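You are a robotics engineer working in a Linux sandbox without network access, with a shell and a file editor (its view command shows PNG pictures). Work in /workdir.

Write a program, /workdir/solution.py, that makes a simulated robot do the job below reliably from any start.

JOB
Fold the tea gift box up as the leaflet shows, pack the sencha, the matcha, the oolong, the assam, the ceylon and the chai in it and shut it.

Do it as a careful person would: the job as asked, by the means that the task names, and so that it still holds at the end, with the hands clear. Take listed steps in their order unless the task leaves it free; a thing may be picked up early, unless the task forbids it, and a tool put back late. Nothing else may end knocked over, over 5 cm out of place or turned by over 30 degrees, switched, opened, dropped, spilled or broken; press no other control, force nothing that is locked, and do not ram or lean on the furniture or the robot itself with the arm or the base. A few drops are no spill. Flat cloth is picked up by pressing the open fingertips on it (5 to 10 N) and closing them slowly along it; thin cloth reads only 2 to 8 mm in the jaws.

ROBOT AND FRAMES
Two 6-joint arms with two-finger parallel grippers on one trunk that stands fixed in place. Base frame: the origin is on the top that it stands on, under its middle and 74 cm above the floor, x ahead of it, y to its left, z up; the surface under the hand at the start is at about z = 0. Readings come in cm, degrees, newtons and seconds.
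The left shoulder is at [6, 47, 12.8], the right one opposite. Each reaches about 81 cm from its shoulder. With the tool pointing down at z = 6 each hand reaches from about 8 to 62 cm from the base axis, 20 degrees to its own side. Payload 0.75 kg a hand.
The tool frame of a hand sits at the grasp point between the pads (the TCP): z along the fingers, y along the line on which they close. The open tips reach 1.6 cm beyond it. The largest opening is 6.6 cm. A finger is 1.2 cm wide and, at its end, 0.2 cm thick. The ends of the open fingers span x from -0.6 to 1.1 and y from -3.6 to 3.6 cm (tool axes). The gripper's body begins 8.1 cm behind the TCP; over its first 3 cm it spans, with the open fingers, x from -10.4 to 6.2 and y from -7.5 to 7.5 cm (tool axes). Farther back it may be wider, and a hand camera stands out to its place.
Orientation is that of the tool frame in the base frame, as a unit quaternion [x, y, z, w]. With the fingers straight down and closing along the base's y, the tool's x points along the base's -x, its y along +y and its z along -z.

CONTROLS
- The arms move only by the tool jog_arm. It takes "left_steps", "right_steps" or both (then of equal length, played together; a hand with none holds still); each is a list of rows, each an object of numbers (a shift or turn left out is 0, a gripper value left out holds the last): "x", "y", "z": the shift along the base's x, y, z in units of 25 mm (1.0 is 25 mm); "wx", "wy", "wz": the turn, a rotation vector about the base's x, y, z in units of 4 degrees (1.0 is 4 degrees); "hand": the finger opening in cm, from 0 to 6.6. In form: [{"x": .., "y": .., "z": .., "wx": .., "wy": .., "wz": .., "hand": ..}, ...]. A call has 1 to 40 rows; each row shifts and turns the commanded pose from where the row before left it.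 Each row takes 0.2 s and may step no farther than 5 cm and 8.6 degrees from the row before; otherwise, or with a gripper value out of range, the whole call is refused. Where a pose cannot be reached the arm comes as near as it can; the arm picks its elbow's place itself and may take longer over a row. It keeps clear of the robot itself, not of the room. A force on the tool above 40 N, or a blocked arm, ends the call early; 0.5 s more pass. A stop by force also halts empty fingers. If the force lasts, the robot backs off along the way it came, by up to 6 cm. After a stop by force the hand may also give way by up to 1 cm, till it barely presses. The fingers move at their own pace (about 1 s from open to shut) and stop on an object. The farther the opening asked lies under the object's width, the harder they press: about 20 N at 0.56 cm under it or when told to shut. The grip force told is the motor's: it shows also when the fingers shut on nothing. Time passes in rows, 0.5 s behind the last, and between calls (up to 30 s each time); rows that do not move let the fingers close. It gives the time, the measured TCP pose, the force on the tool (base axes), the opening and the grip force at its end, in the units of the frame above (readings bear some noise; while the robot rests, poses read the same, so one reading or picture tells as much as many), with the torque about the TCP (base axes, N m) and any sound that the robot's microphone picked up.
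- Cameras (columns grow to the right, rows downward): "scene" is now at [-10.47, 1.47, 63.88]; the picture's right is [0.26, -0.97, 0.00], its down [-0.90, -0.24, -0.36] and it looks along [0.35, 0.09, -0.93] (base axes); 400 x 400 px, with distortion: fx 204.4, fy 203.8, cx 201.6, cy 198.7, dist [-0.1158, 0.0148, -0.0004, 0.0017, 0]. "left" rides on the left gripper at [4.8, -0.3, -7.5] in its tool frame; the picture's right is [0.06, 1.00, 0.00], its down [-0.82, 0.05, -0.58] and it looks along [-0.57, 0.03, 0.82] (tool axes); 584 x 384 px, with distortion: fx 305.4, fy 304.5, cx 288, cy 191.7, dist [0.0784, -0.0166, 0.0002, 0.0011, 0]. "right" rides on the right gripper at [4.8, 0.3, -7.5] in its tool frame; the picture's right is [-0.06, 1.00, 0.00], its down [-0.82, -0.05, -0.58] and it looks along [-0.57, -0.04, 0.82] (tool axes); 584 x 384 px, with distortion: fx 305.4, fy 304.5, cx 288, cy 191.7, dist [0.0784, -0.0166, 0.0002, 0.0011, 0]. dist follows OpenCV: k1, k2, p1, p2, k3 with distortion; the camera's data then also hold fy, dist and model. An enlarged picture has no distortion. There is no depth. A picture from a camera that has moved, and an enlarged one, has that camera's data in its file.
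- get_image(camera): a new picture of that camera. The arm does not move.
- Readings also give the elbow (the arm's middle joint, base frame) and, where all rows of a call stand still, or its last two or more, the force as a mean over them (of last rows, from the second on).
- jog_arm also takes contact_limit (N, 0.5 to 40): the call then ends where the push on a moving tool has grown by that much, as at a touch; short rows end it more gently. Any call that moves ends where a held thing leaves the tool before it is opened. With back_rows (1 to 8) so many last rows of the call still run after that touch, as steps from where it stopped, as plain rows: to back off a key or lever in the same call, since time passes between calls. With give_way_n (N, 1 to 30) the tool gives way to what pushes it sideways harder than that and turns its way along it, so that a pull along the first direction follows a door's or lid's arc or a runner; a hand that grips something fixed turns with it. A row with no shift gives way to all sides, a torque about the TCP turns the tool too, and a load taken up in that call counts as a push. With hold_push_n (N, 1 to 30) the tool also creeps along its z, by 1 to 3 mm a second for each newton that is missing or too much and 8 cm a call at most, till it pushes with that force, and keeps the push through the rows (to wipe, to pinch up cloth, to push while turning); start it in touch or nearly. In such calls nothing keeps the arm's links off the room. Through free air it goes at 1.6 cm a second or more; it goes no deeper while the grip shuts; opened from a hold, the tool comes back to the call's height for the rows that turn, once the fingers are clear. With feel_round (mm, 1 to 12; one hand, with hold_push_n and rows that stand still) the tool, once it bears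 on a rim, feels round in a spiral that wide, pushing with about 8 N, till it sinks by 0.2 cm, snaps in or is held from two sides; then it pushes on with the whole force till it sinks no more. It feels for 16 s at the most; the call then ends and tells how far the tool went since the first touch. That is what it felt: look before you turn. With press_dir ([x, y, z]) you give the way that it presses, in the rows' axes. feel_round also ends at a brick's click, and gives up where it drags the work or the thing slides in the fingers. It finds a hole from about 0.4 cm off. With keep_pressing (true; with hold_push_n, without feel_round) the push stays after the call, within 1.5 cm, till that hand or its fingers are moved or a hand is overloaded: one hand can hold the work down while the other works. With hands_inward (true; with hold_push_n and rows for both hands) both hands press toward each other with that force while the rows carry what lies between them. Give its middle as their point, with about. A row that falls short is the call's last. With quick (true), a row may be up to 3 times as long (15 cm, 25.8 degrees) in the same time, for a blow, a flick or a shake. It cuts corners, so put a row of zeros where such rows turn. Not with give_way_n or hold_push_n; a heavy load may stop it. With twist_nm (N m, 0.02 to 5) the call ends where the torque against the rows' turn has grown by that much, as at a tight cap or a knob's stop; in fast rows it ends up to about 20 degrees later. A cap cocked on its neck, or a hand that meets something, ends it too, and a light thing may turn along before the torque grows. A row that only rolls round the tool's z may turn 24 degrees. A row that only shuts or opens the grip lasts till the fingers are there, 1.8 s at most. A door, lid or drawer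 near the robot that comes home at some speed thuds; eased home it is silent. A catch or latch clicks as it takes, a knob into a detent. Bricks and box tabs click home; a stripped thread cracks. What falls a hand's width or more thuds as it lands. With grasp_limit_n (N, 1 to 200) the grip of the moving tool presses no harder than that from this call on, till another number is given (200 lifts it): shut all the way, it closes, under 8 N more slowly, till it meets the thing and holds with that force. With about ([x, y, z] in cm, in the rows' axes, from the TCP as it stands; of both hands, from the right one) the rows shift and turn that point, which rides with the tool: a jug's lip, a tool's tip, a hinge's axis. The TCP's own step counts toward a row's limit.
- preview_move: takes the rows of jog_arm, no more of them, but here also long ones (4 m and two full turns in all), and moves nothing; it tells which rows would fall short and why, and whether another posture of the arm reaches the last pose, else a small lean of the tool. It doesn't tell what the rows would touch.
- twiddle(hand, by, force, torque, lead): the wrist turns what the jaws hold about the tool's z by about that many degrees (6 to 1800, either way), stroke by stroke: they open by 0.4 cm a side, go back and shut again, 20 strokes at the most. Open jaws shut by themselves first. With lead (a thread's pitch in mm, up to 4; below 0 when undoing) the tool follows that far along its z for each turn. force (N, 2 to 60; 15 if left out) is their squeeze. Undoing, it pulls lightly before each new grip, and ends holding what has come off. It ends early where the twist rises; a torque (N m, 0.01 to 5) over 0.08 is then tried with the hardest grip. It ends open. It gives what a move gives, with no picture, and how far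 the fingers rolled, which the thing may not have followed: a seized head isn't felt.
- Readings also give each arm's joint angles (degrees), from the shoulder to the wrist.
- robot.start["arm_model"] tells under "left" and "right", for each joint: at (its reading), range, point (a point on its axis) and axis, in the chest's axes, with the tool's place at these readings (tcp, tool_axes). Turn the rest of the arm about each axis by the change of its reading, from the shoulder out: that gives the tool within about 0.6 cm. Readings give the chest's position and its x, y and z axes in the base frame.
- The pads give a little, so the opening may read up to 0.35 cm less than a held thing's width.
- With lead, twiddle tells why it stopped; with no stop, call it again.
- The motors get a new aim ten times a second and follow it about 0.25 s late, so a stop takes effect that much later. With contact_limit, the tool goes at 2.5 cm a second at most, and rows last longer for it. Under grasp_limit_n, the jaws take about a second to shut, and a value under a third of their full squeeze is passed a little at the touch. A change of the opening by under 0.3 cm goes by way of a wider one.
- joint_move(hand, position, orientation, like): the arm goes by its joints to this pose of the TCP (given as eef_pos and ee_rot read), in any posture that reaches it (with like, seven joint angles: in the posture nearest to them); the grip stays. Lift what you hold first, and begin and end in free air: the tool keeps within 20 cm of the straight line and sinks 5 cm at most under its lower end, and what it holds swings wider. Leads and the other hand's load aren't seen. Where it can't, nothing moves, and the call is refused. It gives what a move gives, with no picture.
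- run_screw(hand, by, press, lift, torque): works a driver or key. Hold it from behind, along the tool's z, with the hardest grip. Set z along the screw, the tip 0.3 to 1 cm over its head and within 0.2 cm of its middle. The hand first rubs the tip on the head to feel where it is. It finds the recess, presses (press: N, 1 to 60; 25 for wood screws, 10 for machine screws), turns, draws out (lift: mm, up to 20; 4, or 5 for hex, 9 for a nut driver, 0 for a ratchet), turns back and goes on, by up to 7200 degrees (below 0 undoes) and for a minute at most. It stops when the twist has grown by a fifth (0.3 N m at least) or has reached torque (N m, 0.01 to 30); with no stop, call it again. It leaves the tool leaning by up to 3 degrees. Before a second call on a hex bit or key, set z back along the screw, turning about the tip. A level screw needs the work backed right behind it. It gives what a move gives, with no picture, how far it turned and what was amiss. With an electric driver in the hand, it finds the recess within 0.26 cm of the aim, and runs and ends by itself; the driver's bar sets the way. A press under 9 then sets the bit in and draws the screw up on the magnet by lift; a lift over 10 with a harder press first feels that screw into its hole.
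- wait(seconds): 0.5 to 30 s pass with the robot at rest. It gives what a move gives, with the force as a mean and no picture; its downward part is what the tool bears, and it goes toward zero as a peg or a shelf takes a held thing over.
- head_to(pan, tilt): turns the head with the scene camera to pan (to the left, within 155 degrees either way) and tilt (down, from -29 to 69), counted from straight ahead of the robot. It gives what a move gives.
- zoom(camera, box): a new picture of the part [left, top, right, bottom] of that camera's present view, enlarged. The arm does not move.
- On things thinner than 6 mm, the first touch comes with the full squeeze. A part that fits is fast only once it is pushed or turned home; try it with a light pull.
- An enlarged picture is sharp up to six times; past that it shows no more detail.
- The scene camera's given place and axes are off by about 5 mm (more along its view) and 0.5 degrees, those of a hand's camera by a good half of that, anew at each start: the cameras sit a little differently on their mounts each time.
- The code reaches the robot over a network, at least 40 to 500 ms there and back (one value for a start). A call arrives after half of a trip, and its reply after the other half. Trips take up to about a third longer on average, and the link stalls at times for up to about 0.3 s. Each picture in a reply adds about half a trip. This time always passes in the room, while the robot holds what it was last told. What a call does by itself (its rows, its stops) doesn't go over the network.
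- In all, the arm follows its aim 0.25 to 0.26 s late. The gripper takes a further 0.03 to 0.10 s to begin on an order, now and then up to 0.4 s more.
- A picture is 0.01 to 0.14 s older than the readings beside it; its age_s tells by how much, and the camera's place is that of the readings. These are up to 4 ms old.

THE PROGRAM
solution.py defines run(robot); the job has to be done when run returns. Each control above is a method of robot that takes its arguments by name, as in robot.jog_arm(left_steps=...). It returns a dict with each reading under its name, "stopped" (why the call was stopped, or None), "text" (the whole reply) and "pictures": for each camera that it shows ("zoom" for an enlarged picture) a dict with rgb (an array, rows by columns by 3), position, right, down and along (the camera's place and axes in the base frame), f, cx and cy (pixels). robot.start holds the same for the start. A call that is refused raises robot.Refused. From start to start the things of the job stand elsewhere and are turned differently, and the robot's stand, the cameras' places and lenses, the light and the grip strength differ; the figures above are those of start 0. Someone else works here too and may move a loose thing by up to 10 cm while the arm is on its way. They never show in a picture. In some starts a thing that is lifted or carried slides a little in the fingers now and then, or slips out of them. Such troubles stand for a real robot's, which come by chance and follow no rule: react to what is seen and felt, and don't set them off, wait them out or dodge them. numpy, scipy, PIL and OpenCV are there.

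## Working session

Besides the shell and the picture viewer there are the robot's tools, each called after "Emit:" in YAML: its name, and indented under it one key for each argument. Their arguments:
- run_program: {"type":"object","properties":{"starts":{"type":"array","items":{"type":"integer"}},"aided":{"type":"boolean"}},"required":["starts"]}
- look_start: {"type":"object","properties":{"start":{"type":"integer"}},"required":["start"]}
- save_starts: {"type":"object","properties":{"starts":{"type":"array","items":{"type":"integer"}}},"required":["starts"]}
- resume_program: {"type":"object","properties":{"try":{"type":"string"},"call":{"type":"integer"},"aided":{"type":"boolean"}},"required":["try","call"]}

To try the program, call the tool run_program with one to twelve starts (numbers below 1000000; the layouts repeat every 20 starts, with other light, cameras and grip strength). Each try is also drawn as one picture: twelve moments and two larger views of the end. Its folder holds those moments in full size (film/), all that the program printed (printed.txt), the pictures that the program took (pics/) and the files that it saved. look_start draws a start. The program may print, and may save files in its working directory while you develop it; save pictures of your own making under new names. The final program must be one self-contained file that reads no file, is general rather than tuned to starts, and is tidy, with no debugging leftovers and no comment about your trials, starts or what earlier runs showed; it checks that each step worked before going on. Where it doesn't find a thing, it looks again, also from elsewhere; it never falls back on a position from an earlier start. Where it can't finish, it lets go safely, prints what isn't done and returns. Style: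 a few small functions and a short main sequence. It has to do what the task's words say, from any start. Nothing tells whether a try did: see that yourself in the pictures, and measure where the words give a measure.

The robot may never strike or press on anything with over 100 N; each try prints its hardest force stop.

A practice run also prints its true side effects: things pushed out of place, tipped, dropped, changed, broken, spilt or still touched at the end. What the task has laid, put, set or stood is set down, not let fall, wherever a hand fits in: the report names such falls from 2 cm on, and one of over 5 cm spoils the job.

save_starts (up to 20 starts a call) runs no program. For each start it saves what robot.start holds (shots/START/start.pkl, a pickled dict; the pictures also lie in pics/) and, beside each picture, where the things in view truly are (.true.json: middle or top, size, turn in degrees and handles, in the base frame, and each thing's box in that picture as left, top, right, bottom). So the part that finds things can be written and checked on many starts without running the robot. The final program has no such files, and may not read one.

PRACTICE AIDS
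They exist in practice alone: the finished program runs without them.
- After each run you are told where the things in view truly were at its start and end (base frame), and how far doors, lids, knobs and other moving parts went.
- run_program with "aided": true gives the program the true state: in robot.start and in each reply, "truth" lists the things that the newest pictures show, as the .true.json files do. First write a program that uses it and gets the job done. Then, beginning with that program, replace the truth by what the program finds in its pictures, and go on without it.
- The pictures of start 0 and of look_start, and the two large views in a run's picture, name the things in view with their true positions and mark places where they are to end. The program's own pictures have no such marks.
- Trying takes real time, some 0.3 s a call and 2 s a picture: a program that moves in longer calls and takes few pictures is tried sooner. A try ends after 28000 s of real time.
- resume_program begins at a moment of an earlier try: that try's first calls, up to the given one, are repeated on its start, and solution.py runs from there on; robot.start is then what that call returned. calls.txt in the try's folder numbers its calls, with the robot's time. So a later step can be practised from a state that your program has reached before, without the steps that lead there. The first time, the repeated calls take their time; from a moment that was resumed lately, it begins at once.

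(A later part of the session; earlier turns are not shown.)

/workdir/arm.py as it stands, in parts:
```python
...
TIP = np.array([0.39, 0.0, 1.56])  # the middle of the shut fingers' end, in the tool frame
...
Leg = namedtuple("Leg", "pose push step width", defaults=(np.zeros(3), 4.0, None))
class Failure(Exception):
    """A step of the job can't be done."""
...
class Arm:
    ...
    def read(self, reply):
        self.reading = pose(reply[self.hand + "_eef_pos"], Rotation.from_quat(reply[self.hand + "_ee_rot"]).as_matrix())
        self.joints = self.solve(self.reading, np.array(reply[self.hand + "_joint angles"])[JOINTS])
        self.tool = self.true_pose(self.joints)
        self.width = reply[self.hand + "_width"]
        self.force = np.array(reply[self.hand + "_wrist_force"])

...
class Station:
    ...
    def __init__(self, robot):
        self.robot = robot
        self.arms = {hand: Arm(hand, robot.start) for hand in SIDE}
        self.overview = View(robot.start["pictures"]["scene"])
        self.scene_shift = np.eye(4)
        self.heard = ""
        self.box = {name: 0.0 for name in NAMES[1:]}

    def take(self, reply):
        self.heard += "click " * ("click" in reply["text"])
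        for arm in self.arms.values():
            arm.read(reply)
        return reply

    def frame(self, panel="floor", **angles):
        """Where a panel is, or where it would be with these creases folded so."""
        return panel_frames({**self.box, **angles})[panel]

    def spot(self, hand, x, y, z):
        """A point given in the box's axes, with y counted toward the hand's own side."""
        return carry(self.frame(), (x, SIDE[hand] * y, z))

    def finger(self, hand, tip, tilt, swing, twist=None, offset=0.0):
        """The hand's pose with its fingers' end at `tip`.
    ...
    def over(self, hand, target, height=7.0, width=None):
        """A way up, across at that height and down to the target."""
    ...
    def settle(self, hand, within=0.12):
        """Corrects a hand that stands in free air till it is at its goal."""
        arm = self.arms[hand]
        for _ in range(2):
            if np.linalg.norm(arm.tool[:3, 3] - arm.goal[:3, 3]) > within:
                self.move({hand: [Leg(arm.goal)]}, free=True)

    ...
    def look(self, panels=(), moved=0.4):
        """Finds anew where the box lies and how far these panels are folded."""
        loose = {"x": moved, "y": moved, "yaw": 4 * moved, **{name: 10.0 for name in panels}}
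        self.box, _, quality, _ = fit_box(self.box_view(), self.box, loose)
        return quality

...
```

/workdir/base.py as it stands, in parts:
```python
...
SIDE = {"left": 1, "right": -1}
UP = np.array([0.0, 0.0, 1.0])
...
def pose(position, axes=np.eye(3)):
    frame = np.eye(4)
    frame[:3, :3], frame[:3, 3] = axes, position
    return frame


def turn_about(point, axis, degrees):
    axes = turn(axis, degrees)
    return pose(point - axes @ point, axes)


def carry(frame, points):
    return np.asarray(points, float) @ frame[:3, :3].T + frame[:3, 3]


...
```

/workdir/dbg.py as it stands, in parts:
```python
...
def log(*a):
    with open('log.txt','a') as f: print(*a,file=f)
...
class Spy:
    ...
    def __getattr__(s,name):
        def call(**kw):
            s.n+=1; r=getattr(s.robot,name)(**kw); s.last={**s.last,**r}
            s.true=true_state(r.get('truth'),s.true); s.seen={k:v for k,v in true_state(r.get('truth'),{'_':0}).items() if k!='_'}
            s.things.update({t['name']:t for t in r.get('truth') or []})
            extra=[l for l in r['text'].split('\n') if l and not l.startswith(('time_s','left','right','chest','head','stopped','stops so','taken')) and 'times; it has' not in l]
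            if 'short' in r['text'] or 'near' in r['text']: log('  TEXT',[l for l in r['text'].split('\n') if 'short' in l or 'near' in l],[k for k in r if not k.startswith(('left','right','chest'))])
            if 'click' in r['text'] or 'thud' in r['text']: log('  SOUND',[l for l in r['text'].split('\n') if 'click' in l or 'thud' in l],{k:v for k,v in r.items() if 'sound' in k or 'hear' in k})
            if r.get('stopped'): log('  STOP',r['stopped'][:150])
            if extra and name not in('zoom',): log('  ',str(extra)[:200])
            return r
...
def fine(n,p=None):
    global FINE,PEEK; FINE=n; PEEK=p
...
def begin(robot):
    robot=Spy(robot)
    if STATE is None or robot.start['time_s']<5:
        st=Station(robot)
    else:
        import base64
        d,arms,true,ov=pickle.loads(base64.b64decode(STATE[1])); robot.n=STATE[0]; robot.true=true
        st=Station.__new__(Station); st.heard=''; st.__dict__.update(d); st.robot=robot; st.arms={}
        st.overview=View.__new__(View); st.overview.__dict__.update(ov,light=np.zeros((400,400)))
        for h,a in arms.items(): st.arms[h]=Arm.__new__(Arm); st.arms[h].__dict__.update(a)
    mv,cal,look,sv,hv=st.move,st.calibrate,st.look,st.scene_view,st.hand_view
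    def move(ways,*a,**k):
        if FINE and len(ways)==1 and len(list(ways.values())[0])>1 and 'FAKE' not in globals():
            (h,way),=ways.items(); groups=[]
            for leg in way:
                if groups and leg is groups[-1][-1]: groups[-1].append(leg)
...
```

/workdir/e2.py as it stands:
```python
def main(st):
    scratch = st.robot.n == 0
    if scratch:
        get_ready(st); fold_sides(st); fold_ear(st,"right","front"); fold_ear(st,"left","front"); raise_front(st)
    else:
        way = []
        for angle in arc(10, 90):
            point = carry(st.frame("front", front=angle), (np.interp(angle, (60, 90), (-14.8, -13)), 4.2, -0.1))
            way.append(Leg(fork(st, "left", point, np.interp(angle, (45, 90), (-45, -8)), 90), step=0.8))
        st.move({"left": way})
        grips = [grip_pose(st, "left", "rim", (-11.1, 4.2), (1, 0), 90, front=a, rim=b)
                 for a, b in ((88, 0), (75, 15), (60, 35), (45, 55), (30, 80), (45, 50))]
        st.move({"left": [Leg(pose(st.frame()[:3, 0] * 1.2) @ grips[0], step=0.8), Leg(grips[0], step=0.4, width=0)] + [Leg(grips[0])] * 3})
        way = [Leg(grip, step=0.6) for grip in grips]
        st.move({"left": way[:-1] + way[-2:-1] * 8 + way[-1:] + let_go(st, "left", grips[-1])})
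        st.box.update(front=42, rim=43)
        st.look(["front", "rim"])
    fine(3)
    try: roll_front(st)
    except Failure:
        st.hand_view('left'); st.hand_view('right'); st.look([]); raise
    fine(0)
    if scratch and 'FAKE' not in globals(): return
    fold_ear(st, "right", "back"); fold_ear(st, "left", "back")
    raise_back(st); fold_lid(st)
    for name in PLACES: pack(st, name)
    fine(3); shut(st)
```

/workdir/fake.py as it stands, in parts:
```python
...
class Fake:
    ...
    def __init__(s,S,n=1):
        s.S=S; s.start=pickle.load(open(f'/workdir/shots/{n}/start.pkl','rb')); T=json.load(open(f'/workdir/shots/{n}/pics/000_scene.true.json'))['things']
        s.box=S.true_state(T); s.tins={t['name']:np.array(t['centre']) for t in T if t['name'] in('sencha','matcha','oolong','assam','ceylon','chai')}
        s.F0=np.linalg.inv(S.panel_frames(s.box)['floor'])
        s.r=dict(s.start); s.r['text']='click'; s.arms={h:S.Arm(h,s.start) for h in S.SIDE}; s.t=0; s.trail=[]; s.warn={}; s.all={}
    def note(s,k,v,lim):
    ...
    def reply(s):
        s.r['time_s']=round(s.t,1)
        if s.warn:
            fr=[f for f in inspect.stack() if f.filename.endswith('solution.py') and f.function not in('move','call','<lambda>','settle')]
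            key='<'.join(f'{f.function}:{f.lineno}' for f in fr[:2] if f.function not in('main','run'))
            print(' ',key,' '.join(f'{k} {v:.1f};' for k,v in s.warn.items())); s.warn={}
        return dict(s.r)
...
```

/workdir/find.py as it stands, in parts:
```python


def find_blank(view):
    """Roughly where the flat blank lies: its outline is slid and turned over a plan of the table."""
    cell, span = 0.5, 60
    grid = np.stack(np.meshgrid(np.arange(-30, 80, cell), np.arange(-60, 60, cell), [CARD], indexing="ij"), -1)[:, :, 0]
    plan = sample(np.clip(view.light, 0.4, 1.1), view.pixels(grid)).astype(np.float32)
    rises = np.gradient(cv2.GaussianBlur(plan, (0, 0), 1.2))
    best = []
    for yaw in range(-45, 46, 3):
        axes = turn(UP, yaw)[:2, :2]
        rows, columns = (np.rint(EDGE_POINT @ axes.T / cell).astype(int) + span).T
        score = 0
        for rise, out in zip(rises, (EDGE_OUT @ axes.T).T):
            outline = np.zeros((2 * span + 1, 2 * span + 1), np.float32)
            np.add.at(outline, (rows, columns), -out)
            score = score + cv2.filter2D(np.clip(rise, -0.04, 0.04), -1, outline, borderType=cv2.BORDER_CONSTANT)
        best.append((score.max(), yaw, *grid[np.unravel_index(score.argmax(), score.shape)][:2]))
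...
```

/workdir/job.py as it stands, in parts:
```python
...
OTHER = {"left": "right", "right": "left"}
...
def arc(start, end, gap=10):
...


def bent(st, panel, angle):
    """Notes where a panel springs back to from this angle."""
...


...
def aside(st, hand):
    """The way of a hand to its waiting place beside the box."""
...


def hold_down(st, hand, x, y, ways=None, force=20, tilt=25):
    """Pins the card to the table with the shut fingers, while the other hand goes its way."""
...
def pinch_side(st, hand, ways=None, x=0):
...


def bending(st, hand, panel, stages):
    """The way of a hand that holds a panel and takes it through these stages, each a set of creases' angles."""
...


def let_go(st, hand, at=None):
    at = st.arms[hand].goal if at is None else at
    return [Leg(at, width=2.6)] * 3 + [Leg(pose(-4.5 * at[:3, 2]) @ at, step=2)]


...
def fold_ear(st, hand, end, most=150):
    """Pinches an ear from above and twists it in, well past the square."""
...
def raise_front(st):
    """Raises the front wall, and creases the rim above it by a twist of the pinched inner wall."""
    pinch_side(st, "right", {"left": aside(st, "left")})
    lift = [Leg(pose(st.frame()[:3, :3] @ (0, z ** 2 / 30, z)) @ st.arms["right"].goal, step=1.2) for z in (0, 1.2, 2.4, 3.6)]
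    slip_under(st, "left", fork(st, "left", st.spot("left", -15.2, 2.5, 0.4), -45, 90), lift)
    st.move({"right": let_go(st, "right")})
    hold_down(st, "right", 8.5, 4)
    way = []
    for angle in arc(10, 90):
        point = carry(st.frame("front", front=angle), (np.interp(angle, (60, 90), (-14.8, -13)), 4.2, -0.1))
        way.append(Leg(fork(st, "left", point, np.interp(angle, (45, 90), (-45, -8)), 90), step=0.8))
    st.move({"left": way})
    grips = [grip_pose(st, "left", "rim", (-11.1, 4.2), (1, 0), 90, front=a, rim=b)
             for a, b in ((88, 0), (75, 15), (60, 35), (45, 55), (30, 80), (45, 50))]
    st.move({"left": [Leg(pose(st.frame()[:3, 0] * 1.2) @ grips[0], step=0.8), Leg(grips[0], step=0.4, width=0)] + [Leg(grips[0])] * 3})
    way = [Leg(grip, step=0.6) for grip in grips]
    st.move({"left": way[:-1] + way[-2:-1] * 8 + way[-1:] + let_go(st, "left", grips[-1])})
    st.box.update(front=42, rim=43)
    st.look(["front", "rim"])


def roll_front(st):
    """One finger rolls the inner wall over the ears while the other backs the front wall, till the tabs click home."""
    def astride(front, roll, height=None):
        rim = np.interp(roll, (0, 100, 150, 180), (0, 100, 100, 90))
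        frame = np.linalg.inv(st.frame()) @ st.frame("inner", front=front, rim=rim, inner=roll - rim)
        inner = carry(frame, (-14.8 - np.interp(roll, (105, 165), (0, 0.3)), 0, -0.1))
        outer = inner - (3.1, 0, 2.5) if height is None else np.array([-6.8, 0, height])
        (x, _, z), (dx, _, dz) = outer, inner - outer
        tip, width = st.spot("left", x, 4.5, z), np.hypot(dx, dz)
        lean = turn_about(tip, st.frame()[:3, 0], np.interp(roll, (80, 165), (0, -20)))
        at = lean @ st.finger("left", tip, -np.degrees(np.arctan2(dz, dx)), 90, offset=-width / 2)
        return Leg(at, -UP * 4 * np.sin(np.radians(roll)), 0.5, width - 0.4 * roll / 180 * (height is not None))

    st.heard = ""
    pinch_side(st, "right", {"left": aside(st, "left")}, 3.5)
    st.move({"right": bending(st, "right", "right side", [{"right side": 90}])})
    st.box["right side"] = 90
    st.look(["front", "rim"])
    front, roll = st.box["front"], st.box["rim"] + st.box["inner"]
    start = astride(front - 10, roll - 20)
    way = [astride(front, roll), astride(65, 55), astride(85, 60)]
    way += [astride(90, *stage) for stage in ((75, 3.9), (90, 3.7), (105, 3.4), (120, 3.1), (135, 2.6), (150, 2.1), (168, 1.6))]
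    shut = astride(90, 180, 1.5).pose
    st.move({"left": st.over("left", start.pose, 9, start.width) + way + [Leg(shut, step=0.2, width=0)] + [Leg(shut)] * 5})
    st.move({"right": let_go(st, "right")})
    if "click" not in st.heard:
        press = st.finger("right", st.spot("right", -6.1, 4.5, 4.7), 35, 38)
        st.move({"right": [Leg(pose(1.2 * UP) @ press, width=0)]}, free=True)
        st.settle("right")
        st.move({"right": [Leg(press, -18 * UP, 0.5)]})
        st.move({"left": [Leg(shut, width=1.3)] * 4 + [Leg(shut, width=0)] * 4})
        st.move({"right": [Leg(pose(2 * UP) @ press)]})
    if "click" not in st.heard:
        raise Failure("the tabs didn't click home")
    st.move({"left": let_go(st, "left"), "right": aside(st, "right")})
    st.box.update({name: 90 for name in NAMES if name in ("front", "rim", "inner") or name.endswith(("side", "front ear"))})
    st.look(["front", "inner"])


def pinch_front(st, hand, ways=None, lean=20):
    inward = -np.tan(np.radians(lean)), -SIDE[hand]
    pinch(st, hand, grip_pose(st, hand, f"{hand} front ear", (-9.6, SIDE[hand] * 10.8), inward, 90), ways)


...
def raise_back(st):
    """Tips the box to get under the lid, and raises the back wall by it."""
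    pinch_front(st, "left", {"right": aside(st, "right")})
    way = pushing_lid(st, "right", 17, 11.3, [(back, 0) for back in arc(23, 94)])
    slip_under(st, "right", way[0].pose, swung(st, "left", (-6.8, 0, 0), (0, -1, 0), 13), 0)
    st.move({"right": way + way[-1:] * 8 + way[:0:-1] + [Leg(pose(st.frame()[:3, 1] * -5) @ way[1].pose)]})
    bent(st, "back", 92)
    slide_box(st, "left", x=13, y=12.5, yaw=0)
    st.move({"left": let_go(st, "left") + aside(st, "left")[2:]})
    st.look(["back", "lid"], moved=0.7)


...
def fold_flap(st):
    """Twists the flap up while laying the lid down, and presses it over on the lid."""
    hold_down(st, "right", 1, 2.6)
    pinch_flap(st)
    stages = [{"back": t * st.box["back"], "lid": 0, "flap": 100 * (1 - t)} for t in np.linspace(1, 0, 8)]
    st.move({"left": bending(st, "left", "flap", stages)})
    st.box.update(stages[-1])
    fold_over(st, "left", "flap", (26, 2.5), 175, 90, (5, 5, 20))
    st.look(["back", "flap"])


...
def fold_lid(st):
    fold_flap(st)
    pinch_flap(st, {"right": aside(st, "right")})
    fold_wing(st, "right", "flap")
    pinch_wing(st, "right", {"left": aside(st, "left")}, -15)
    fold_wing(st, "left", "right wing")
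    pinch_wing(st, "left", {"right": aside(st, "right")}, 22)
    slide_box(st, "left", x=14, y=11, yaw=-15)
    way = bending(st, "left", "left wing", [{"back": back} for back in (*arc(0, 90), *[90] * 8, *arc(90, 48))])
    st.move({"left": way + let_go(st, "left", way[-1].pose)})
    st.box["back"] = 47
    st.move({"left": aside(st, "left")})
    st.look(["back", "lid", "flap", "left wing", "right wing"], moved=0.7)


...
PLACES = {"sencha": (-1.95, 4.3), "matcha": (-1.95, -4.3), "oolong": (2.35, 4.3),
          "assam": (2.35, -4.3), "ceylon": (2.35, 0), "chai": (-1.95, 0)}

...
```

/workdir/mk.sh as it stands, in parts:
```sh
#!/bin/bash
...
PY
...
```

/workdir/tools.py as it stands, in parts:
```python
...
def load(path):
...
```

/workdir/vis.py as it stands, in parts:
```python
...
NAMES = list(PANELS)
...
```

```bash
cd /workdir; sed -i 's/"assam": (2.35, -4.3), "ceylon": (2.35, 0), "chai": (-1.95, 0)}/"assam": (2.35, -4.3), "ceylon": (-1.95, 0), "chai": (2.35, 0)}/; s/slide_box(st, "left", x=14, y=11, yaw=-15)/slide_box(st, "left", x=14.2, y=10, yaw=-15)/' job.py; ./mk.sh e2.py; python3 fake.py 15 7 | grep -v -- "-1\.[23];$"
python3 - <<'E'
import json,numpy as np
for n in range(20):
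    T=json.load(open(f'/workdir/shots/{n}/pics/000_scene.true.json'))['things']; T={t['name']:t for t in T}
    b=T['tea gift box']; a=np.radians(b['yaw']+90); R=np.array([[np.cos(a),np.sin(a)],[-np.sin(a),np.cos(a)]])
    print(n,np.round(b['centre'][:2],1),round(b['yaw']+90),*[f"{k[:3]} {np.round(R@(np.array(T[k]['centre'][:2])-b['centre'][:2]),1)}" for k in('sencha','oolong','ceylon','matcha','assam','chai') if k in T])
E
./mk.sh -r 047_start15 93 e2.py
```

```text
start 15
  straighten_ear:750<fold_sides:921 left jump -24.4;
  fold_over:689<fold_side:742 hands 2.0;
  pinch:622<fold_ear:762 right pole 2.6;
  pinch:623<fold_ear:762 right pole 3.3;
  fold_ear:764 right pole 3.3;
  pack:953 right pole 3.4;
  pinch:622<pinch_front:831 right jump -22.2;
time 544 []
start 7
  straighten_ear:750<fold_sides:921 left jump -22.7;
  fold_over:689<fold_side:742 hands 2.0;
  pinch:622<fold_ear:762 right pole 2.6;
  pinch:623<fold_ear:762 right pole 3.3;
  fold_ear:764 right pole 3.3;
  slide_box:718<fold_lid:896 left leaflet 1.4;
  fold_lid:898 left leaflet 1.4;
  pinch:622<pinch_front:831 right jump -22.1;
time 545 []
0 [16.6 12.4] -2 sen [-13.4  16.5] ool [-5.3 18.1] cey [ 5.4 18.1] mat [-10.2 -25. ] ass [ -3.2 -28.1] cha [  5.5 -21.9]
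1 [16.7  9. ] 3 sen [-9.2 20.8] ool [-0.7 19.8] cey [ 9.1 19.2] mat [-13. -20.] ass [ -6.6 -22.3] cha [  3.3 -24.1]
2 [16.7  5.4] -1 sen [-11.8  20.8] ool [-5.1 21.9] cey [ 6.7 21.9] mat [-12.  -16.1] ass [ -5.5 -19.6] cha [  5.5 -18.5]
3 [16.7 10.5] -8 sen [-16.4  13.1] ool [-4.7 18.8] cey [ 3.1 19.2] mat [ -6.  -23.1] ass [  0.1 -23.2] cha [  9.5 -21. ]
4 [17.  12.6] -9 sen [-16.3  15.6] ool [-5.7 16.9] cey [ 2.6 17.3] mat [ -8.8 -25.5] ass [ -2.2 -24.5] cha [  5.7 -21.5]
5 [16.5  7.5] -2 sen [-12.9  21.6] ool [-5.5 21.6] cey [ 4.7 22. ] mat [ -9.6 -23.8] ass [ -2.1 -23.9] cha [  8.1 -16.7]
6 [16.9 10.7] -5 sen [-15.3  14.8] ool [-6.7 16.9] cey [ 1.  18.2] mat [-11.1 -26.7] ass [ -2.4 -23.1] cha [  8.7 -21.3]
7 [16.6  5.7] 6 sen [-10.8  23.2] ool [-3.5 25.3] cey [10.2 23.3] mat [-12.6 -17.8] ass [ -4.  -21.7] cha [  4.4 -20.5]
8 [17.1  5.5] 4 sen [-13.   21.7] ool [-4.7 23.6] cey [ 3.6 24.1] mat [-14.6 -16.2] ass [ -3.8 -17.3] cha [  2.5 -21.6]
9 [16.4  7.4] 3 sen [-11.6  21.2] ool [-3.3 21.7] cey [ 4.5 18.1] mat [-12.5 -17.7] ass [ -6.  -23.2] cha [  7.2 -22.6]
10 [16.5  8. ] 0 sen [-10.6  17.7] ool [-1.  17.8] cey [ 6.7 21.3] mat [-14.  -20.1] ass [ -3.8 -24.4] cha [  3.3 -18.7]
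11 [17.5  3.8] -8 sen [-13.6  22.9] ool [-7.2 24.7] cey [-1.4 24.9] mat [-11.2 -20.9] ass [ -1.7 -19.7] cha [  6.6 -18.6]
12 [16.9  8.3] -6 sen [-12.8  20.2] ool [-4.6 21.9] cey [ 1.9 18.6] mat [ -8.9 -20. ] ass [ -0.5 -18.3] cha [  7.2 -20.1]
13 [16.5  4.8] -7 sen [-13.9  21. ] ool [-6.9 23.6] cey [-0.1 24.7] mat [-11.9 -17.2] ass [ -3.2 -21.5] cha [  9.8 -18.5]
14 [16.9  9.9] -1 sen [-14.6  16.8] ool [-5.2 19.4] cey [ 4.3 20.6] mat [-13.5 -19.7] ass [ -2.6 -24.4] cha [  5.9 -22.1]
15 [16.7  6.9] 9 sen [-6.3 24.2] ool [-0.  24.2] cey [ 9.6 19.1] mat [-16.8 -19. ] ass [ -6.1 -22.3] cha [  3.6 -19.6]
16 [17.1  9.4] -4 sen [-11.   17.7] ool [-5.3 16.4] cey [ 3.8 20.1] mat [-11.6 -26.7] ass [ -1.4 -20.4] cha [  8.5 -20.6]
17 [17.   3.1] 5 sen [-8.  27.9] ool [ 0.7 27.7] cey [ 7.1 22.8] mat [-14.9 -15.7] ass [ -8.  -17.3] cha [  1.4 -17.3]
18 [16.5  8.5] -6 sen [-14.6  17.7] ool [-3.2 18. ] cey [ 2.4 22.7] mat [-10.3 -23.4] ass [  0.7 -22.9] cha [  8.7 -23.8]
19 [17. 12.] 0 sen [-12.9  16.8] ool [-6.  18.8] cey [ 7.2 17.9] mat [-12.7 -21.8] ass [ -3.5 -22.3] cha [  6.3 -22.5]
```

Emit:
resume_program:
  try: "runs/047_start15"
  call: 93
  aided: true

```text
start 15: the program ran to its end; ended at 371 s after 61 calls; force stops 1, the hardest at 45 N; side effects: tea box is still touched; tea box flap is still touched; picture: runs/053_start15/film.png
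truly, at the start (base frame, cm): tea gift box middle [16.7, 6.9, 0.2], turned -81.0 degrees; sencha middle [6.7, 29.8, 1.0], turned -87.0 degrees; tea gift box inside top [16.9, 7.0, 0.3], turned -81.0 degrees; matcha middle [3.1, -14.5, 1.0], turned -75.0 degrees; oolong middle [12.9, 30.8, 1.0], turned -99.0 degrees; assam middle [14.2, -16.1, 1.0], turned -87.0 degrees; ceylon middle [23.2, 27.3, 1.0], turned -66.0 degrees; chai middle [23.3, -11.9, 1.0], turned -90.0 degrees; tea gift box left lid wing middle [32.6, 19.0, 0.2], turned to 0.0 degrees (shut 90.0, open 0.0); orange t-shirt middle [41.0, 52.3, 2.2], its own corners (two of the hem, then the upper outer ends) [[38.7, 57.3, 0.3], [41.6, 51.9, 0.2], [34.8, 49.1, 0.1], [52.5, 56.7, 0.2]], the middle of its top edge [44.5, 47.8, 0.2], 22% lying open; tea gift box left back ear middle [23.8, 18.6, 0.2], turned to 0.0 degrees (shut 90.0, open 0.0); box leaflet middle [52.5, 12.7, 13.4], turned -81.0 degrees; tea gift box lid middle [33.9, 9.7, 0.2], turned to 0.0 degrees (shut 90.0, open 0.0); tea gift box lid flap middle [41.7, 11.0, 0.2], turned to -0.1 degrees (shut 90.0, open 0.0); tea gift box left side middle [15.1, 17.2, 0.2], turned to -0.0 degrees (shut 90.0, open 0.0); tea gift box back wall middle [25.6, 8.4, 0.2], turned to 0.0 degrees (shut 90.0, open 0.0)
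truly, at the end (base frame, cm): tea gift box middle [13.3, 12.2, 0.3], turned -89.0 degrees; sencha middle [7.2, 30.5, 1.0], turned -88.0 degrees; tea gift box inside top [13.5, 12.2, 0.4], turned -89.0 degrees; matcha middle [3.1, -14.5, 1.0], turned -75.0 degrees; oolong middle [12.9, 30.8, 1.0], turned -99.0 degrees; assam middle [14.2, -16.1, 1.0], turned -87.0 degrees; ceylon middle [23.2, 27.3, 1.0], turned -66.0 degrees; chai middle [23.3, -11.9, 1.0], turned -90.0 degrees; tea gift box lid flap middle [37.4, 12.3, 5.7], turned to -12.7 degrees (shut 90.0, open 0.0); tea gift box right side middle [13.4, 4.0, 2.4], turned to 89.1 degrees (shut 90.0, open 0.0); tea gift box right back ear middle [20.1, 6.5, 2.5], turned to 79.4 degrees (shut 90.0, open 0.0); tea gift box inner wall middle [7.3, 12.1, 2.6], turned to 95.0 degrees (shut 90.0, open 0.0); tea gift box back wall middle [22.2, 12.3, 0.3], turned to 0.2 degrees (shut 90.0, open 0.0); tea gift box front wall middle [6.6, 12.1, 2.6], turned to 89.4 degrees (shut 90.0, open 0.0); tea gift box wall top middle [6.9, 12.1, 4.8], turned to 84.0 degrees (shut 90.0, open 0.0); tea gift box lid middle [30.1, 12.3, 2.8], turned to 24.1 degrees (shut 90.0, open 0.0)
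truly, parts that move: tea gift box left lid wing turns from 90 (shut) to 0 (open) degrees: 0 at the start, 0 to 0.5 on the way, 0.5 at the end; tea gift box left back ear turns from 90 (shut) to 0 (open) degrees: 0 at the start, -32.2 to 120.8 on the way, 73.6 at the end; tea gift box lid turns from 90 (shut) to 0 (open) degrees: 0 at the start, -0.2 to 52 on the way, 24.1 at the end; tea gift box lid flap turns from 90 (shut) to 0 (open) degrees: -0.1 at the start, -12.7 to 1 on the way, -12.7 at the end; tea gift box left side turns from 90 (shut) to 0 (open) degrees: -0 at the start, -0 to 149.1 on the way, 88.9 at the end; tea gift box back wall turns from 90 (shut) to 0 (open) degrees: 0 at the start, -3.3 to 14.2 on the way, 0.2 at the end; tea gift box right side turns from 90 (shut) to 0 (open) degrees: -0 at the start, -0 to 143.7 on the way, 89.1 at the end; tea gift box right front ear turns from 90 (shut) to 0 (open) degrees: -0 at the start, -17.3 to 115.4 on the way, 89.6 at the end
```

```bash
cd /workdir; cat runs/053*/log.txt
```

```text
#94 220s  l -5.6,3.9,6.7 e -0.3,-0.3,0.0 F -3,5,1 w3.2 | x=13.7 y=16.3 yaw=-14 inner=4 RBE=-11 rim=5 LFE=88 front=83
#95 222s  l -7.0,4.1,4.6 e -0.2,-0.1,0.0 F 2,-6,0 w0.2 | inner=1
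#96 229s  l -9.3,4.3,7.9 e 0.1,0.1,0.1 F -0,-0,-4 w2.6 | yaw=-15 rim=36 LFE=80 front=44
#97 look (158, 265)  | off y=-0.2 back=-2 rim=10 front=2 | unseen 
#98 233s  r 3.6,-8.8,2.2 e 0.1,-0.1,-0.2 F -0,-3,1 w3.6 | l 1.9,17.8,10.2 e -0.1,-0.2,0.2 F -3,-1,-2 w2.6 | x=15.7 y=16.9 yaw=-26 RS=78 RFE=77 LS=82
#99 235s . r 3.5,-8.7,2.3 e -0.0,0.0,-0.1 F -2,-9,1 w0.2 | x=13.4 y=16.3 yaw=-14 RS=76 LBE=-30
#100 236s  r 3.7,-8.2,2.5 e 0.2,-0.0,0.0 F -0,-10,0 w0.2 | x=13.6 y=16.1 RS=90 RFE=86 front=42
#101 look (215, 321)  | off yaw=-1 RFE=-8 front=-5 | unseen rim=36
#102 241s . l -14.6,4.6,3.9 e 0.0,0.1,0.0 F -2,-1,2 w4.0 | 
#103 246s . l -5.9,4.6,5.6 e -0.1,0.1,-0.1 F -3,-4,1 w4.0 | x=13.9 yaw=-15 rim=49 LFE=89 inner=3 front=84 LS=80
#104 249s . l -4.9,4.5,3.8 e 0.0,-0.1,0.1 F 1,-7,3 w3.6 | LFE=92 rim=96 inner=10 front=89 LS=90 RFE=90
  STOP stopped in row 6 (left hand): the held thing left the tool; the commanded pose is now the measured one
  STOP stopped in row 1 (left hand): the held thing left the tool; the commanded pose is now the measured one
  STOP stopped in row 1 (left hand): the held thing left the tool; the commanded pose is now the measured one
#108 254s . l -5.6,4.5,1.8 e -0.1,-0.0,-0.2 F -0,1,6 w2.3 | x=13.7 yaw=-14 LFE=90 inner=60 rim=98
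#109 257s . l -6.0,4.2,1.7 e 0.2,-0.2,0.3 F -4,11,19 w0.9 | inner=110 front=90 rim=70
#110 259s . r 5.2,-7.6,6.8 e 0.2,0.2,0.1 F 0,2,-4 w2.6 | 
#111 261s  r -4.1,-3.9,5.7 e 2.0,0.6,-0.2 F 3,9,-2 | y=15.9 yaw=-15
#112 262s  r -6.5,-4.5,5.9 e -0.4,0.0,-0.0 F -2,10,-2 | 
#113 263s  r -6.4,-4.6,5.8 e -0.3,-0.1,-0.1 F 0,1,-4 | 
#114 264s  r -6.3,-4.7,4.9 e -0.2,-0.2,0.2 F 2,-7,21 | inner=108 rim=72
  SOUND ['heard: click, click'] {'heard': 'click, click'}
   ['heard: click, click']
#115 267s . l -6.1,4.2,1.4 e 0.2,-0.3,-0.1 F -1,2,7 w0.9 | inner=93 rim=88
#116 268s  r -6.2,-4.4,6.9 e -0.1,0.1,0.2 F 0,1,-4 | 
#117 270s  l -5.6,5.9,5.5 e -0.0,-0.1,-0.1 F 0,-0,-5 w2.6 | r 2.3,-18.0,10.8 e 0.3,-0.0,0.8 F -0,8,-1 | 
#118 look (189, 238)  | off yaw=-1 rim=3 inner=-2 front=4 | unseen 
#119 274s  l 2.0,17.9,9.6 e -0.0,-0.1,-0.4 F -4,1,-2 w2.6 | 
#120 277s  r 8.4,-8.0,8.6 e 0.4,0.3,1.1 F 0,-11,-2 | 
#121 281s  l 15.0,3.8,0.5 e -0.4,-0.2,0.2 F -7,5,32 | 
#122 look (151, 233)  | off y=-0.2 RS=2 | unseen 
#123 284s  r 9.4,-8.6,3.3 e 0.2,0.1,0.6 F 1,1,2 w3.6 | 
#124 285s  r 9.4,-8.8,2.8 e 0.2,0.0,0.1 F -0,-5,0 w0.2 | 
#126 297s  r 6.2,-6.3,6.8 e -0.1,-0.0,-0.4 F 0,2,-3 w2.6 | y=15.2 yaw=-14 RBE=80
#127 look (154, 238)  | off y=-0.2 RBE=-8 RS=2 | unseen 
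#128 301s  r 1.9,-17.9,10.3 e -0.1,0.1,0.3 F 1,8,0 w2.6 | 
#129 304s  l 7.9,8.1,7.2 e -0.1,-0.2,-0.3 F 4,-4,-0 | 
#130 308s  r 15.6,-4.1,0.5 e 0.2,-0.1,0.2 F 0,1,15 | 
#131 309s  r 15.6,-4.2,0.5 e 0.2,-0.2,0.2 F 1,3,18 | 
#132 look (171, 252)  | off LS=2 | unseen 
#133 313s  l 8.6,9.6,2.5 e -0.2,-0.1,-0.2 F 0,-1,3 w3.6 | 
#134 314s  l 8.7,9.5,2.3 e -0.1,-0.1,-0.3 F 1,-2,0 w0.2 | 
#136 326s  l 6.4,6.2,7.2 e 0.2,-0.1,-0.0 F 1,-1,-5 w2.6 | y=16.6 yaw=-18 LBE=74
#137 look (98, 242)  | off x=0.3 y=-1.1 yaw=2 LBE=11 LS=-11 | unseen 
#138 330s  l -6.1,5.0,2.7 e 0.2,0.1,-0.1 F 0,1,4 w3.6 | r 2.0,-17.8,10.0 e -0.0,0.2,0.0 F -2,8,0 | y=16.3
#139 332s  l -6.1,4.9,2.8 e 0.2,-0.0,-0.1 F 1,-1,2 w0.9 | 
#140 334s  l -6.8,4.8,3.1 e 0.2,-0.1,0.2 F 2,-5,-1 w0.9 | r 18.8,-12.2,3.4 e -0.1,-0.1,0.4 F 0,1,2 | x=13.4
#141 335s  r 18.8,-12.2,3.4 e -0.1,-0.1,0.3 F 0,1,3 | 
#142 336s  r 18.7,-12.2,3.0 e -0.1,-0.1,0.0 F 0,-1,2 | 
#143 338s  r 17.8,-9.5,2.2 e 0.7,0.1,0.2 F -0,-7,2 | x=13.6 y=16.7 yaw=-16 lid=2
#144 340s  l -6.1,4.8,3.0 e 0.2,-0.1,0.2 F -3,4,-1 w0.9 | x=14.1 y=16.5 RW=5 lid=13
#146 350s  r 16.4,-14.5,3.8 e -0.1,0.1,-0.0 F 3,6,-4 | x=13.4 y=15.9 yaw=-19 rim=85 inner=96 RW=2
#147 352s  l -7.4,-1.4,3.1 e 0.2,-0.2,0.2 F -1,4,2 w0.9 | x=12.3 y=12.1 yaw=-1
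#148 356s  l 2.1,17.7,10.2 e 0.1,-0.3,0.2 F -3,1,-4 w2.6 | yaw=0 lid=50
#149 look (122, 279)  | off y=-0.1 lid=-51 back=54 | unseen 
#150 361s  r 0.8,-2.5,0.5 e -0.2,0.1,0.2 F -1,-1,15 | 
#151 362s  r 0.8,-2.5,0.5 e -0.2,0.1,0.2 F 1,2,19 | 
#152 366s  l 20.4,2.1,10.5 e 0.2,-0.4,-0.5 F 7,-5,-1 w3.6 | yaw=-1
#153 367s  l 20.3,2.2,10.6 e 0.1,-0.3,-0.4 F 7,-6,0 w0.2 | 
  TEXT ['left hand out of reach, approached as far as the arm can: row 13 (row 13: joint 2, 5 at its end (1 is at the shoulder); short by 0.4 cm and 0.0 degrees)'] ['stopped', 'text', 'time_s', 'the left forearm leant on something, up to 16 N', 'head pan, tilt', 'stops so far', 'stopped in row 13 (left hand)', 'truth', 'pictures']
  STOP stopped in row 13 (left hand): the force on the tool passed its limit at 45 N (the readings are from after the stop); the commanded pose is now the me
   ['the left forearm leant on something, up to 16 N']
#154 370s  l 25.1,2.4,6.0 e 0.0,0.0,0.0 F -15,12,31 w0.2 | x=13.3 yaw=0 flap=-13 back=5
FAILURE a move was stopped
```

```bash
cd /workdir
python3 - <<'E'
s=open('job.py').read()
a=s.index('    st.heard = ""\n'); b=s.index('    pinch_side(st, "right", {"left": aside(st, "left")}, 3.5)')
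s=s[:a]+'    st.clicks = 0\n'+s[b:]
a=s.index('    if "click" not in st.heard:\n        press'); b=s.index('    st.move({"left": let_go(st, "left"), "right": aside')
s=s[:a]+'''    for force in (16, 20, 24):
        if st.clicks < 2:
            press = st.finger("right", st.spot("right", -6.1, 4.5, 4.7), 35, 38)
            st.move({"right": [Leg(pose(1.5 * UP) @ press, step=2, width=0)]}, free=True)
            st.settle("right")
            st.move({"right": [Leg(press, -force * UP, 0.5)]})
            st.move({"left": [Leg(shut, width=1.3)] * 4 + [Leg(shut, width=0)] * 4})
            st.move({"right": [Leg(pose(2 * UP) @ press)]})
    if not st.clicks:
        raise Failure("the tabs didn't click home")
'''+s[b:]
s=s.replace('''def let_go(st, hand, at=None):
    at = st.arms[hand].goal if at is None else at
    return [Leg(at, width=2.6)] * 3 + [Leg(pose(-4.5 * at[:3, 2]) @ at, step=2)]''','''def let_go(st, hand, at=None, back=4.5):
    at = st.arms[hand].goal if at is None else at
    return [Leg(at, width=2.6)] * 3 + [Leg(pose(-back * at[:3, 2]) @ at, step=2)]''')
s=s.replace('let_go(st, "left", grips[-1])})\n    st.box.update(front=42, rim=43)','let_go(st, "left", grips[-1], 7.5)})\n    st.box.update(front=43, rim=37)')
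a=s.index('def pinch_front'); 
s=s[:a]+'''def behind(at, frame, depth):
    """Sets the shut fingers against the back of a panel whose edge they pass by that depth."""
    hull = [(x + slope * d, y * (0.2 + 0.42 * d), TIP[2] - d)
            for x, slope in ((-0.1, -0.32), (0.88, 0.17)) for y in (1, -1) for d in (0, depth)]
    return pose(-carry(np.linalg.inv(frame) @ at, hull)[:, 2].max() * frame[:3, 2]) @ at


def sweep_ear(st, hand):
    """Pushes a back ear round till it lies against its side; it springs back to the square."""
    ear = f"{hand} back ear"
    frames = [st.frame(ear, **{ear: angle}) for angle in arc(-50, 176, 12)]
    way = [Leg(behind(st.finger(hand, carry(f, (9.4, SIDE[hand] * 10.6, 0)), 12, 30), f, 1.8), step=0.9) for f in frames]
    hold_down(st, OTHER[hand], 0, 3, {hand: st.over(hand, pose(3 * UP) @ way[0].pose, width=0)})
    st.settle(hand, 0.2)
    st.move({hand: way + way[-1:] * 8 + way[:-5:-1] + [Leg(pose(4.5 * UP) @ way[-4].pose, step=1.5)]})
    bent(st, ear, 170)
    st.move({OTHER[hand]: aside(st, OTHER[hand]), hand: aside(st, hand)})
    st.look([ear])


'''+s[a:]
s=s.replace('for back in arc(23, 94)])','for back in arc(18, 94)])').replace('(0, -1, 0), 13), 0)','(0, -1, 0), 15), 0)')
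s=s.replace('''    st.move({"left": bending(st, "left", "flap", stages)})
    st.box.update(stages[-1])''','''    st.move({"left": bending(st, "left", "flap", stages)})
    st.box.update(stages[-1])''')
open('job.py','w').write(s)
s=open('arm.py').read()
s=s.replace('self.heard = ""','self.clicks = 0').replace('''self.heard += "click " * ("click" in reply["text"])''','''self.clicks += str(reply.get("heard")).count("click")''')
open('arm.py','w').write(s)
s=open('dbg.py').read().replace("st.heard=''","st.clicks=0")
s=s.replace("if 'click' in r['text'] or 'thud' in r['text']: log('  SOUND',[l for l in r['text'].split('\\n') if 'click' in l or 'thud' in l],{k:v for k,v in r.items() if 'sound' in k or 'hear' in k})","pass")
s=s.replace(",[k for k in r if not k.startswith(('left','right','chest'))])",")")
open('dbg.py','w').write(s)
s=open('fake.py').read().replace("s.r['text']='click'","s.r['text']=''; s.r['heard']='click, click'")
open('fake.py','w').write(s)
s=open('e2.py').read().replace('fold_ear(st, "right", "back"); fold_ear(st, "left", "back")','sweep_ear(st, "right"); sweep_ear(st, "left")').replace('let_go(st, "left", grips[-1])','let_go(st, "left", grips[-1], 7.5)')
s=s.replace("    fine(3)\n    try: roll","    try: roll").replace("raise_back(st); fold_lid(st)","fine(4); raise_back(st); fine(0); fold_lid(st)")
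open('e2.py','w').write(s)
E
./mk.sh e2.py; python3 fake.py 15 7 | grep -v -- "-1\.[23];$"; head -5 runs/053*/calls.txt; tail -2 runs/053*/calls.txt
```

```text
start 15
  straighten_ear:750<fold_sides:942 left jump -24.4;
  fold_over:689<fold_side:742 hands 2.0;
  pinch:622<fold_ear:762 right pole 2.6;
  pinch:623<fold_ear:762 right pole 3.3;
  fold_ear:764 right pole 3.3;
  pack:974 right pole 3.4;
  pinch:622<pinch_front:852 right jump -22.2;
time 526 []
start 7
  straighten_ear:750<fold_sides:942 left jump -22.7;
  fold_over:689<fold_side:742 hands 2.0;
  pinch:622<fold_ear:762 right pole 2.6;
  pinch:623<fold_ear:762 right pole 3.3;
  fold_ear:764 right pole 3.3;
  slide_box:718<fold_lid:917 left leaflet 1.4;
  fold_lid:919 left leaflet 1.4;
  pinch:622<pinch_front:852 right jump -22.1;
time 527 []
1 3.3 s jog_arm
2 3.5 s zoom
3 5.8 s jog_arm
4 6.1 s get_image
5 7.1 s get_image
153 367.1 s jog_arm
154 370.5 s jog_arm
```

```bash
cd /workdir; ./mk.sh -r 047_start15 93 e2.py
```

```text
(no output)
```

Emit:
resume_program:
  try: "runs/047_start15"
  call: 93
  aided: true

```text
start 15: the program ran to its end; ended at 280 s after 32 calls; force stops 0; side effects: tea box front is still touched; tea box inner is still touched; picture: runs/054_start15/film.png
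truly, at the start (base frame, cm): tea gift box middle [16.7, 6.9, 0.2], turned -81.0 degrees; sencha middle [6.7, 29.8, 1.0], turned -87.0 degrees; tea gift box inside top [16.9, 7.0, 0.3], turned -81.0 degrees; matcha middle [3.1, -14.5, 1.0], turned -75.0 degrees; oolong middle [12.9, 30.8, 1.0], turned -99.0 degrees; assam middle [14.2, -16.1, 1.0], turned -87.0 degrees; ceylon middle [23.2, 27.3, 1.0], turned -66.0 degrees; chai middle [23.3, -11.9, 1.0], turned -90.0 degrees; tea gift box left lid wing middle [32.6, 19.0, 0.2], turned to 0.0 degrees (shut 90.0, open 0.0); orange t-shirt middle [41.0, 52.3, 2.2], its own corners (two of the hem, then the upper outer ends) [[38.7, 57.3, 0.3], [41.6, 51.9, 0.2], [34.8, 49.1, 0.1], [52.5, 56.7, 0.2]], the middle of its top edge [44.5, 47.8, 0.2], 22% lying open; tea gift box left back ear middle [23.8, 18.6, 0.2], turned to 0.0 degrees (shut 90.0, open 0.0); box leaflet middle [52.5, 12.7, 13.4], turned -81.0 degrees; tea gift box lid middle [33.9, 9.7, 0.2], turned to 0.0 degrees (shut 90.0, open 0.0); tea gift box lid flap middle [41.7, 11.0, 0.2], turned to -0.1 degrees (shut 90.0, open 0.0); tea gift box left side middle [15.1, 17.2, 0.2], turned to -0.0 degrees (shut 90.0, open 0.0); tea gift box back wall middle [25.6, 8.4, 0.2], turned to 0.0 degrees (shut 90.0, open 0.0)
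truly, at the end (base frame, cm): tea gift box middle [13.7, 16.0, 0.1], turned -105.0 degrees; sencha middle [7.2, 30.5, 1.0], turned -88.0 degrees; matcha middle [3.1, -14.5, 1.0], turned -75.0 degrees; oolong middle [12.9, 30.8, 1.0], turned -99.0 degrees; assam middle [14.2, -16.1, 1.0], turned -87.0 degrees; ceylon middle [23.2, 27.3, 1.0], turned -66.0 degrees; tea gift box left front ear middle [8.9, 22.8, 2.4], turned to 90.0 degrees (shut 90.0, open 0.0); tea gift box wall top middle [7.6, 17.6, 4.6], turned to 94.6 degrees (shut 90.0, open 0.0); tea gift box inner wall middle [8.8, 17.3, 2.5], turned to 62.1 degrees (shut 90.0, open 0.0); tea gift box front wall middle [7.3, 17.7, 2.4], turned to 90.5 degrees (shut 90.0, open 0.0); tea gift box right front ear middle [6.2, 12.5, 2.4], turned to 90.0 degrees (shut 90.0, open 0.0); tea gift box left side middle [15.8, 23.9, 2.4], turned to 89.8 degrees (shut 90.0, open 0.0); tea gift box right side middle [11.6, 8.1, 2.4], turned to 89.8 degrees (shut 90.0, open 0.0); tea gift box left back ear middle [24.3, 23.0, 2.4], turned to -30.0 degrees (shut 90.0, open 0.0); tea gift box back wall middle [22.3, 13.8, 0.2], turned to 0.1 degrees (shut 90.0, open 0.0); tea gift box right back ear middle [20.0, 5.4, 2.4], turned to -10.7 degrees (shut 90.0, open 0.0)
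truly, parts that move: tea gift box left lid wing turns from 90 (shut) to 0 (open) degrees: 0 at the start, 0 to 0 on the way, 0 at the end; tea gift box left back ear turns from 90 (shut) to 0 (open) degrees: 0 at the start, -30 to 0 on the way, -30 at the end; tea gift box lid turns from 90 (shut) to 0 (open) degrees: 0 at the start, 0 to 0.3 on the way, 0.3 at the end; tea gift box lid flap turns from 90 (shut) to 0 (open) degrees: -0.1 at the start, -0.1 to -0.1 on the way, -0.1 at the end; tea gift box left side turns from 90 (shut) to 0 (open) degrees: -0 at the start, -0 to 90 on the way, 89.8 at the end; tea gift box back wall turns from 90 (shut) to 0 (open) degrees: 0 at the start, -0.3 to 1.6 on the way, 0.1 at the end; tea gift box inner wall turns from 90 (shut) to 0 (open) degrees: 0.1 at the start, 0.1 to 62.1 on the way, 62.1 at the end; tea gift box right back ear turns from 90 (shut) to 0 (open) degrees: -10.8 at the start, -10.8 to -10.7 on the way, -10.7 at the end
```

```bash
cd /workdir; cat runs/054*/log.txt
```

```text
#94 220s  l -5.6,3.9,6.7 e -0.3,-0.3,0.0 F -3,5,1 w3.2 | x=13.7 y=16.3 yaw=-14 inner=4 RBE=-11 rim=5 LFE=88 front=83
#95 222s  l -7.0,4.1,4.6 e -0.2,-0.1,0.0 F 2,-6,0 w0.2 | inner=1
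#96 229s  l -9.0,4.2,10.8 e 0.2,0.0,0.0 F -0,-1,-4 w2.6 | yaw=-15 rim=37 LFE=80 RS=78
#97 look (173, 254)  | off y=-0.2 inner=-2 rim=12 RS=-2 | unseen front=46
#98 234s  r 3.6,-8.7,2.3 e 0.1,-0.1,-0.1 F 0,0,2 w3.6 | l 2.0,17.9,10.2 e -0.0,-0.1,0.2 F -3,-1,-2 w2.6 | y=16.0 RFE=77 LS=84 LBE=-30 front=43
#99 235s  r 3.5,-8.8,2.0 e 0.0,-0.2,-0.4 F -1,-6,2 w0.2 | x=13.4
#100 236s  r 3.7,-8.2,2.5 e 0.2,-0.1,0.0 F -0,-11,-0 w0.2 | x=13.6 y=16.2 RS=88 RFE=84 front=41
#101 look (216, 307)  | off RS=2 RFE=-7 front=-2 | unseen rim=37
#103 251s  l -5.6,4.2,2.2 e 0.7,-0.3,0.8 F -3,11,19 w2.0 | LFE=90 rim=96 RS=90 inner=60 front=90 LS=90
#104 253s  r 5.5,-8.2,6.0 e 0.4,-0.2,-0.7 F 0,2,-4 w2.6 | RFE=90
#105 255s  r -6.0,-4.6,5.4 e 0.1,-0.1,-0.8 F -1,11,-1 | 
#106 256s  r -6.1,-4.6,5.8 e 0.0,-0.1,-0.4 F -2,10,-2 | 
#107 257s  r -6.2,-4.7,5.8 e -0.1,-0.2,-0.4 F -1,2,-4 | 
#108 259s  r -6.2,-4.8,4.7 e -0.1,-0.3,0.0 F 2,-7,23 | 
#109 261s  l -5.6,4.1,2.2 e 0.7,-0.3,0.8 F -2,8,16 w2.0 | 
#110 263s  r -6.0,-4.4,6.7 e 0.1,0.1,-0.0 F -1,1,-4 | 
#111 264s  r -6.1,-4.2,6.6 e 0.0,0.3,0.4 F -1,2,2 | y=16.0
#112 265s  r -6.1,-4.3,6.6 e 0.0,0.2,0.4 F 1,-0,2 | 
#113 266s  r -6.0,-4.5,6.2 e 0.1,-0.0,0.0 F -0,3,2 | 
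#114 267s  r -5.9,-4.9,4.7 e 0.2,-0.4,-0.0 F 5,-9,31 | 
#115 269s  l -5.6,4.1,2.2 e 0.7,-0.4,0.8 F -1,6,16 w2.0 | 
#116 270s  r -5.9,-4.6,6.4 e 0.2,-0.1,-0.3 F -0,2,-3 | 
#117 272s  r -5.9,-4.6,6.1 e 0.2,-0.1,-0.1 F -1,4,1 | 
#118 272s  r -6.0,-4.6,6.0 e 0.1,-0.1,-0.2 F 0,-2,0 | 
#119 273s  r -6.1,-4.6,6.0 e 0.0,-0.1,-0.2 F 1,-2,1 | inner=62
#120 275s  r -6.2,-4.8,4.7 e -0.1,-0.3,-0.0 F 5,-12,35 | 
#121 277s  l -5.6,4.1,2.2 e 0.7,-0.4,0.8 F -0,6,16 w2.0 | 
#122 279s  r -6.3,-4.5,6.7 e -0.2,0.0,0.0 F -0,2,-5 | 
#125 look (115, 231) rim=95 | off y=-0.2 LFE=-10 rim=-58 inner=-61 front=-49 RFE=-5 LS=-6 | unseen 
FAILURE the tabs didn't click home
```

```bash
cd /workdir; python3 - <<'E'
s=open('job.py').read()
a=s.index('def roll_front'); b=s.index('def behind')
s=s[:a]+'''def astride(st, front, roll, height=None):
    """The left hand with one fingertip on the inner wall as it rolls over, the other at that height on the front wall."""
    frame = np.linalg.inv(st.frame()) @ st.frame("inner", front=front, rim=min(roll, 96), inner=max(roll - 96, 0))
    inner = carry(frame, (-15.35, 0, -0.1))
    outer = inner - (3.4, 0, 2.8) if height is None else np.array([-6.8, 0, height])
    (x, _, z), (dx, _, dz) = outer, inner - outer
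    tip, width = st.spot("left", x, 4.4, z), np.hypot(dx, dz)
    lean = turn_about(tip, st.frame()[:3, 0], np.interp(roll, (80, 150), (0, -20)))
    at = lean @ st.finger("left", tip, -np.degrees(np.arctan2(dz, dx)), 90, offset=-width / 2)
    return Leg(at, -UP * 4 * np.sin(np.radians(roll)), 0.5, width - 0.4 * roll / 180 * (height is not None))


def roll_front(st):
    """One finger rolls the inner wall over the ears while the other backs the front wall; then the jaws close on both."""
    arm = st.arms["left"]
    st.clicks = 0
    pinch_side(st, "right", {"left": aside(st, "left")}, 3.5)
    st.move({"right": bending(st, "right", "right side", [{"right side": 90}])})
    st.box["right side"] = 90
    st.look(["front", "rim"])
    front, roll = st.box["front"], st.box["rim"]
    start = astride(st, front - 10, roll - 15)
    stages = [(front, roll), (65, 48), (85, 55)]
    stages += [(90, *stage) for stage in ((75, 4.0), (90, 3.7), (105, 3.3), (120, 2.7), (135, 2.1), (150, 1.5))]
    st.move({"left": st.over("left", start.pose, 9, start.width) + [astride(st, *stage) for stage in stages]})
    for _ in range(3):
        shut = astride(st, 90, 180, 1.1).pose
        shut = pose(UP * (arm.tip()[2] + 0.15 - carry(shut, TIP)[2])) @ shut
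        st.move({"left": [Leg(shut, step=0.3, width=0)] + [Leg(shut)] * 5})
        if arm.width < 1.15:
            return st.move({"right": let_go(st, "right")})
        st.move({"left": [astride(st, 90, 140, 1.9)] * 3 + [astride(st, 90, 150, 1.5)]})
    raise Failure("the inner wall doesn't come down")


def lock_front(st):
    """The right hand presses on the rim while the left loosens and renews its grip, till the tabs click home."""
    shut = st.arms["left"].goal
    for force in (16, 20, 24):
        if st.clicks < 2:
            press = st.finger("right", st.spot("right", -6.1, 4.5, 4.7), 35, 38)
            st.move({"right": [Leg(pose(1.5 * UP) @ press, step=2, width=0)]}, free=True)
            st.settle("right")
            st.move({"right": [Leg(press, -force * UP, 0.5)]})
            st.move({"left": [Leg(shut, width=1.3)] * 4 + [Leg(shut, width=0)] * 4})
            st.move({"right": [Leg(pose(2 * UP) @ press)]})
    if not st.clicks:
        raise Failure("the tabs don't click home")
    st.move({"left": let_go(st, "left"), "right": aside(st, "right")})
    st.box.update({name: 90 for name in NAMES if name in ("front", "rim", "inner") or name.endswith(("side", "front ear"))})
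    st.look()


'''+s[b:]
open('job.py','w').write(s)
s=open('e2.py').read().replace("try: roll_front(st)","try: roll_front(st); lock_front(st)")
open('e2.py','w').write(s)
E
./mk.sh e2.py; python3 fake.py 15 | grep -v -- "-1\.[23];$"; ./mk.sh -r 047_start15 93 e2.py
```

```text
start 15
  straighten_ear:750<fold_sides:955 left jump -24.4;
  fold_over:689<fold_side:742 hands 2.0;
  pinch:622<fold_ear:762 right pole 2.6;
  pinch:623<fold_ear:762 right pole 3.3;
  fold_ear:764 right pole 3.3;
  pack:987 right pole 3.4;
  pinch:622<pinch_front:865 right jump -22.2;
time 527 []
```

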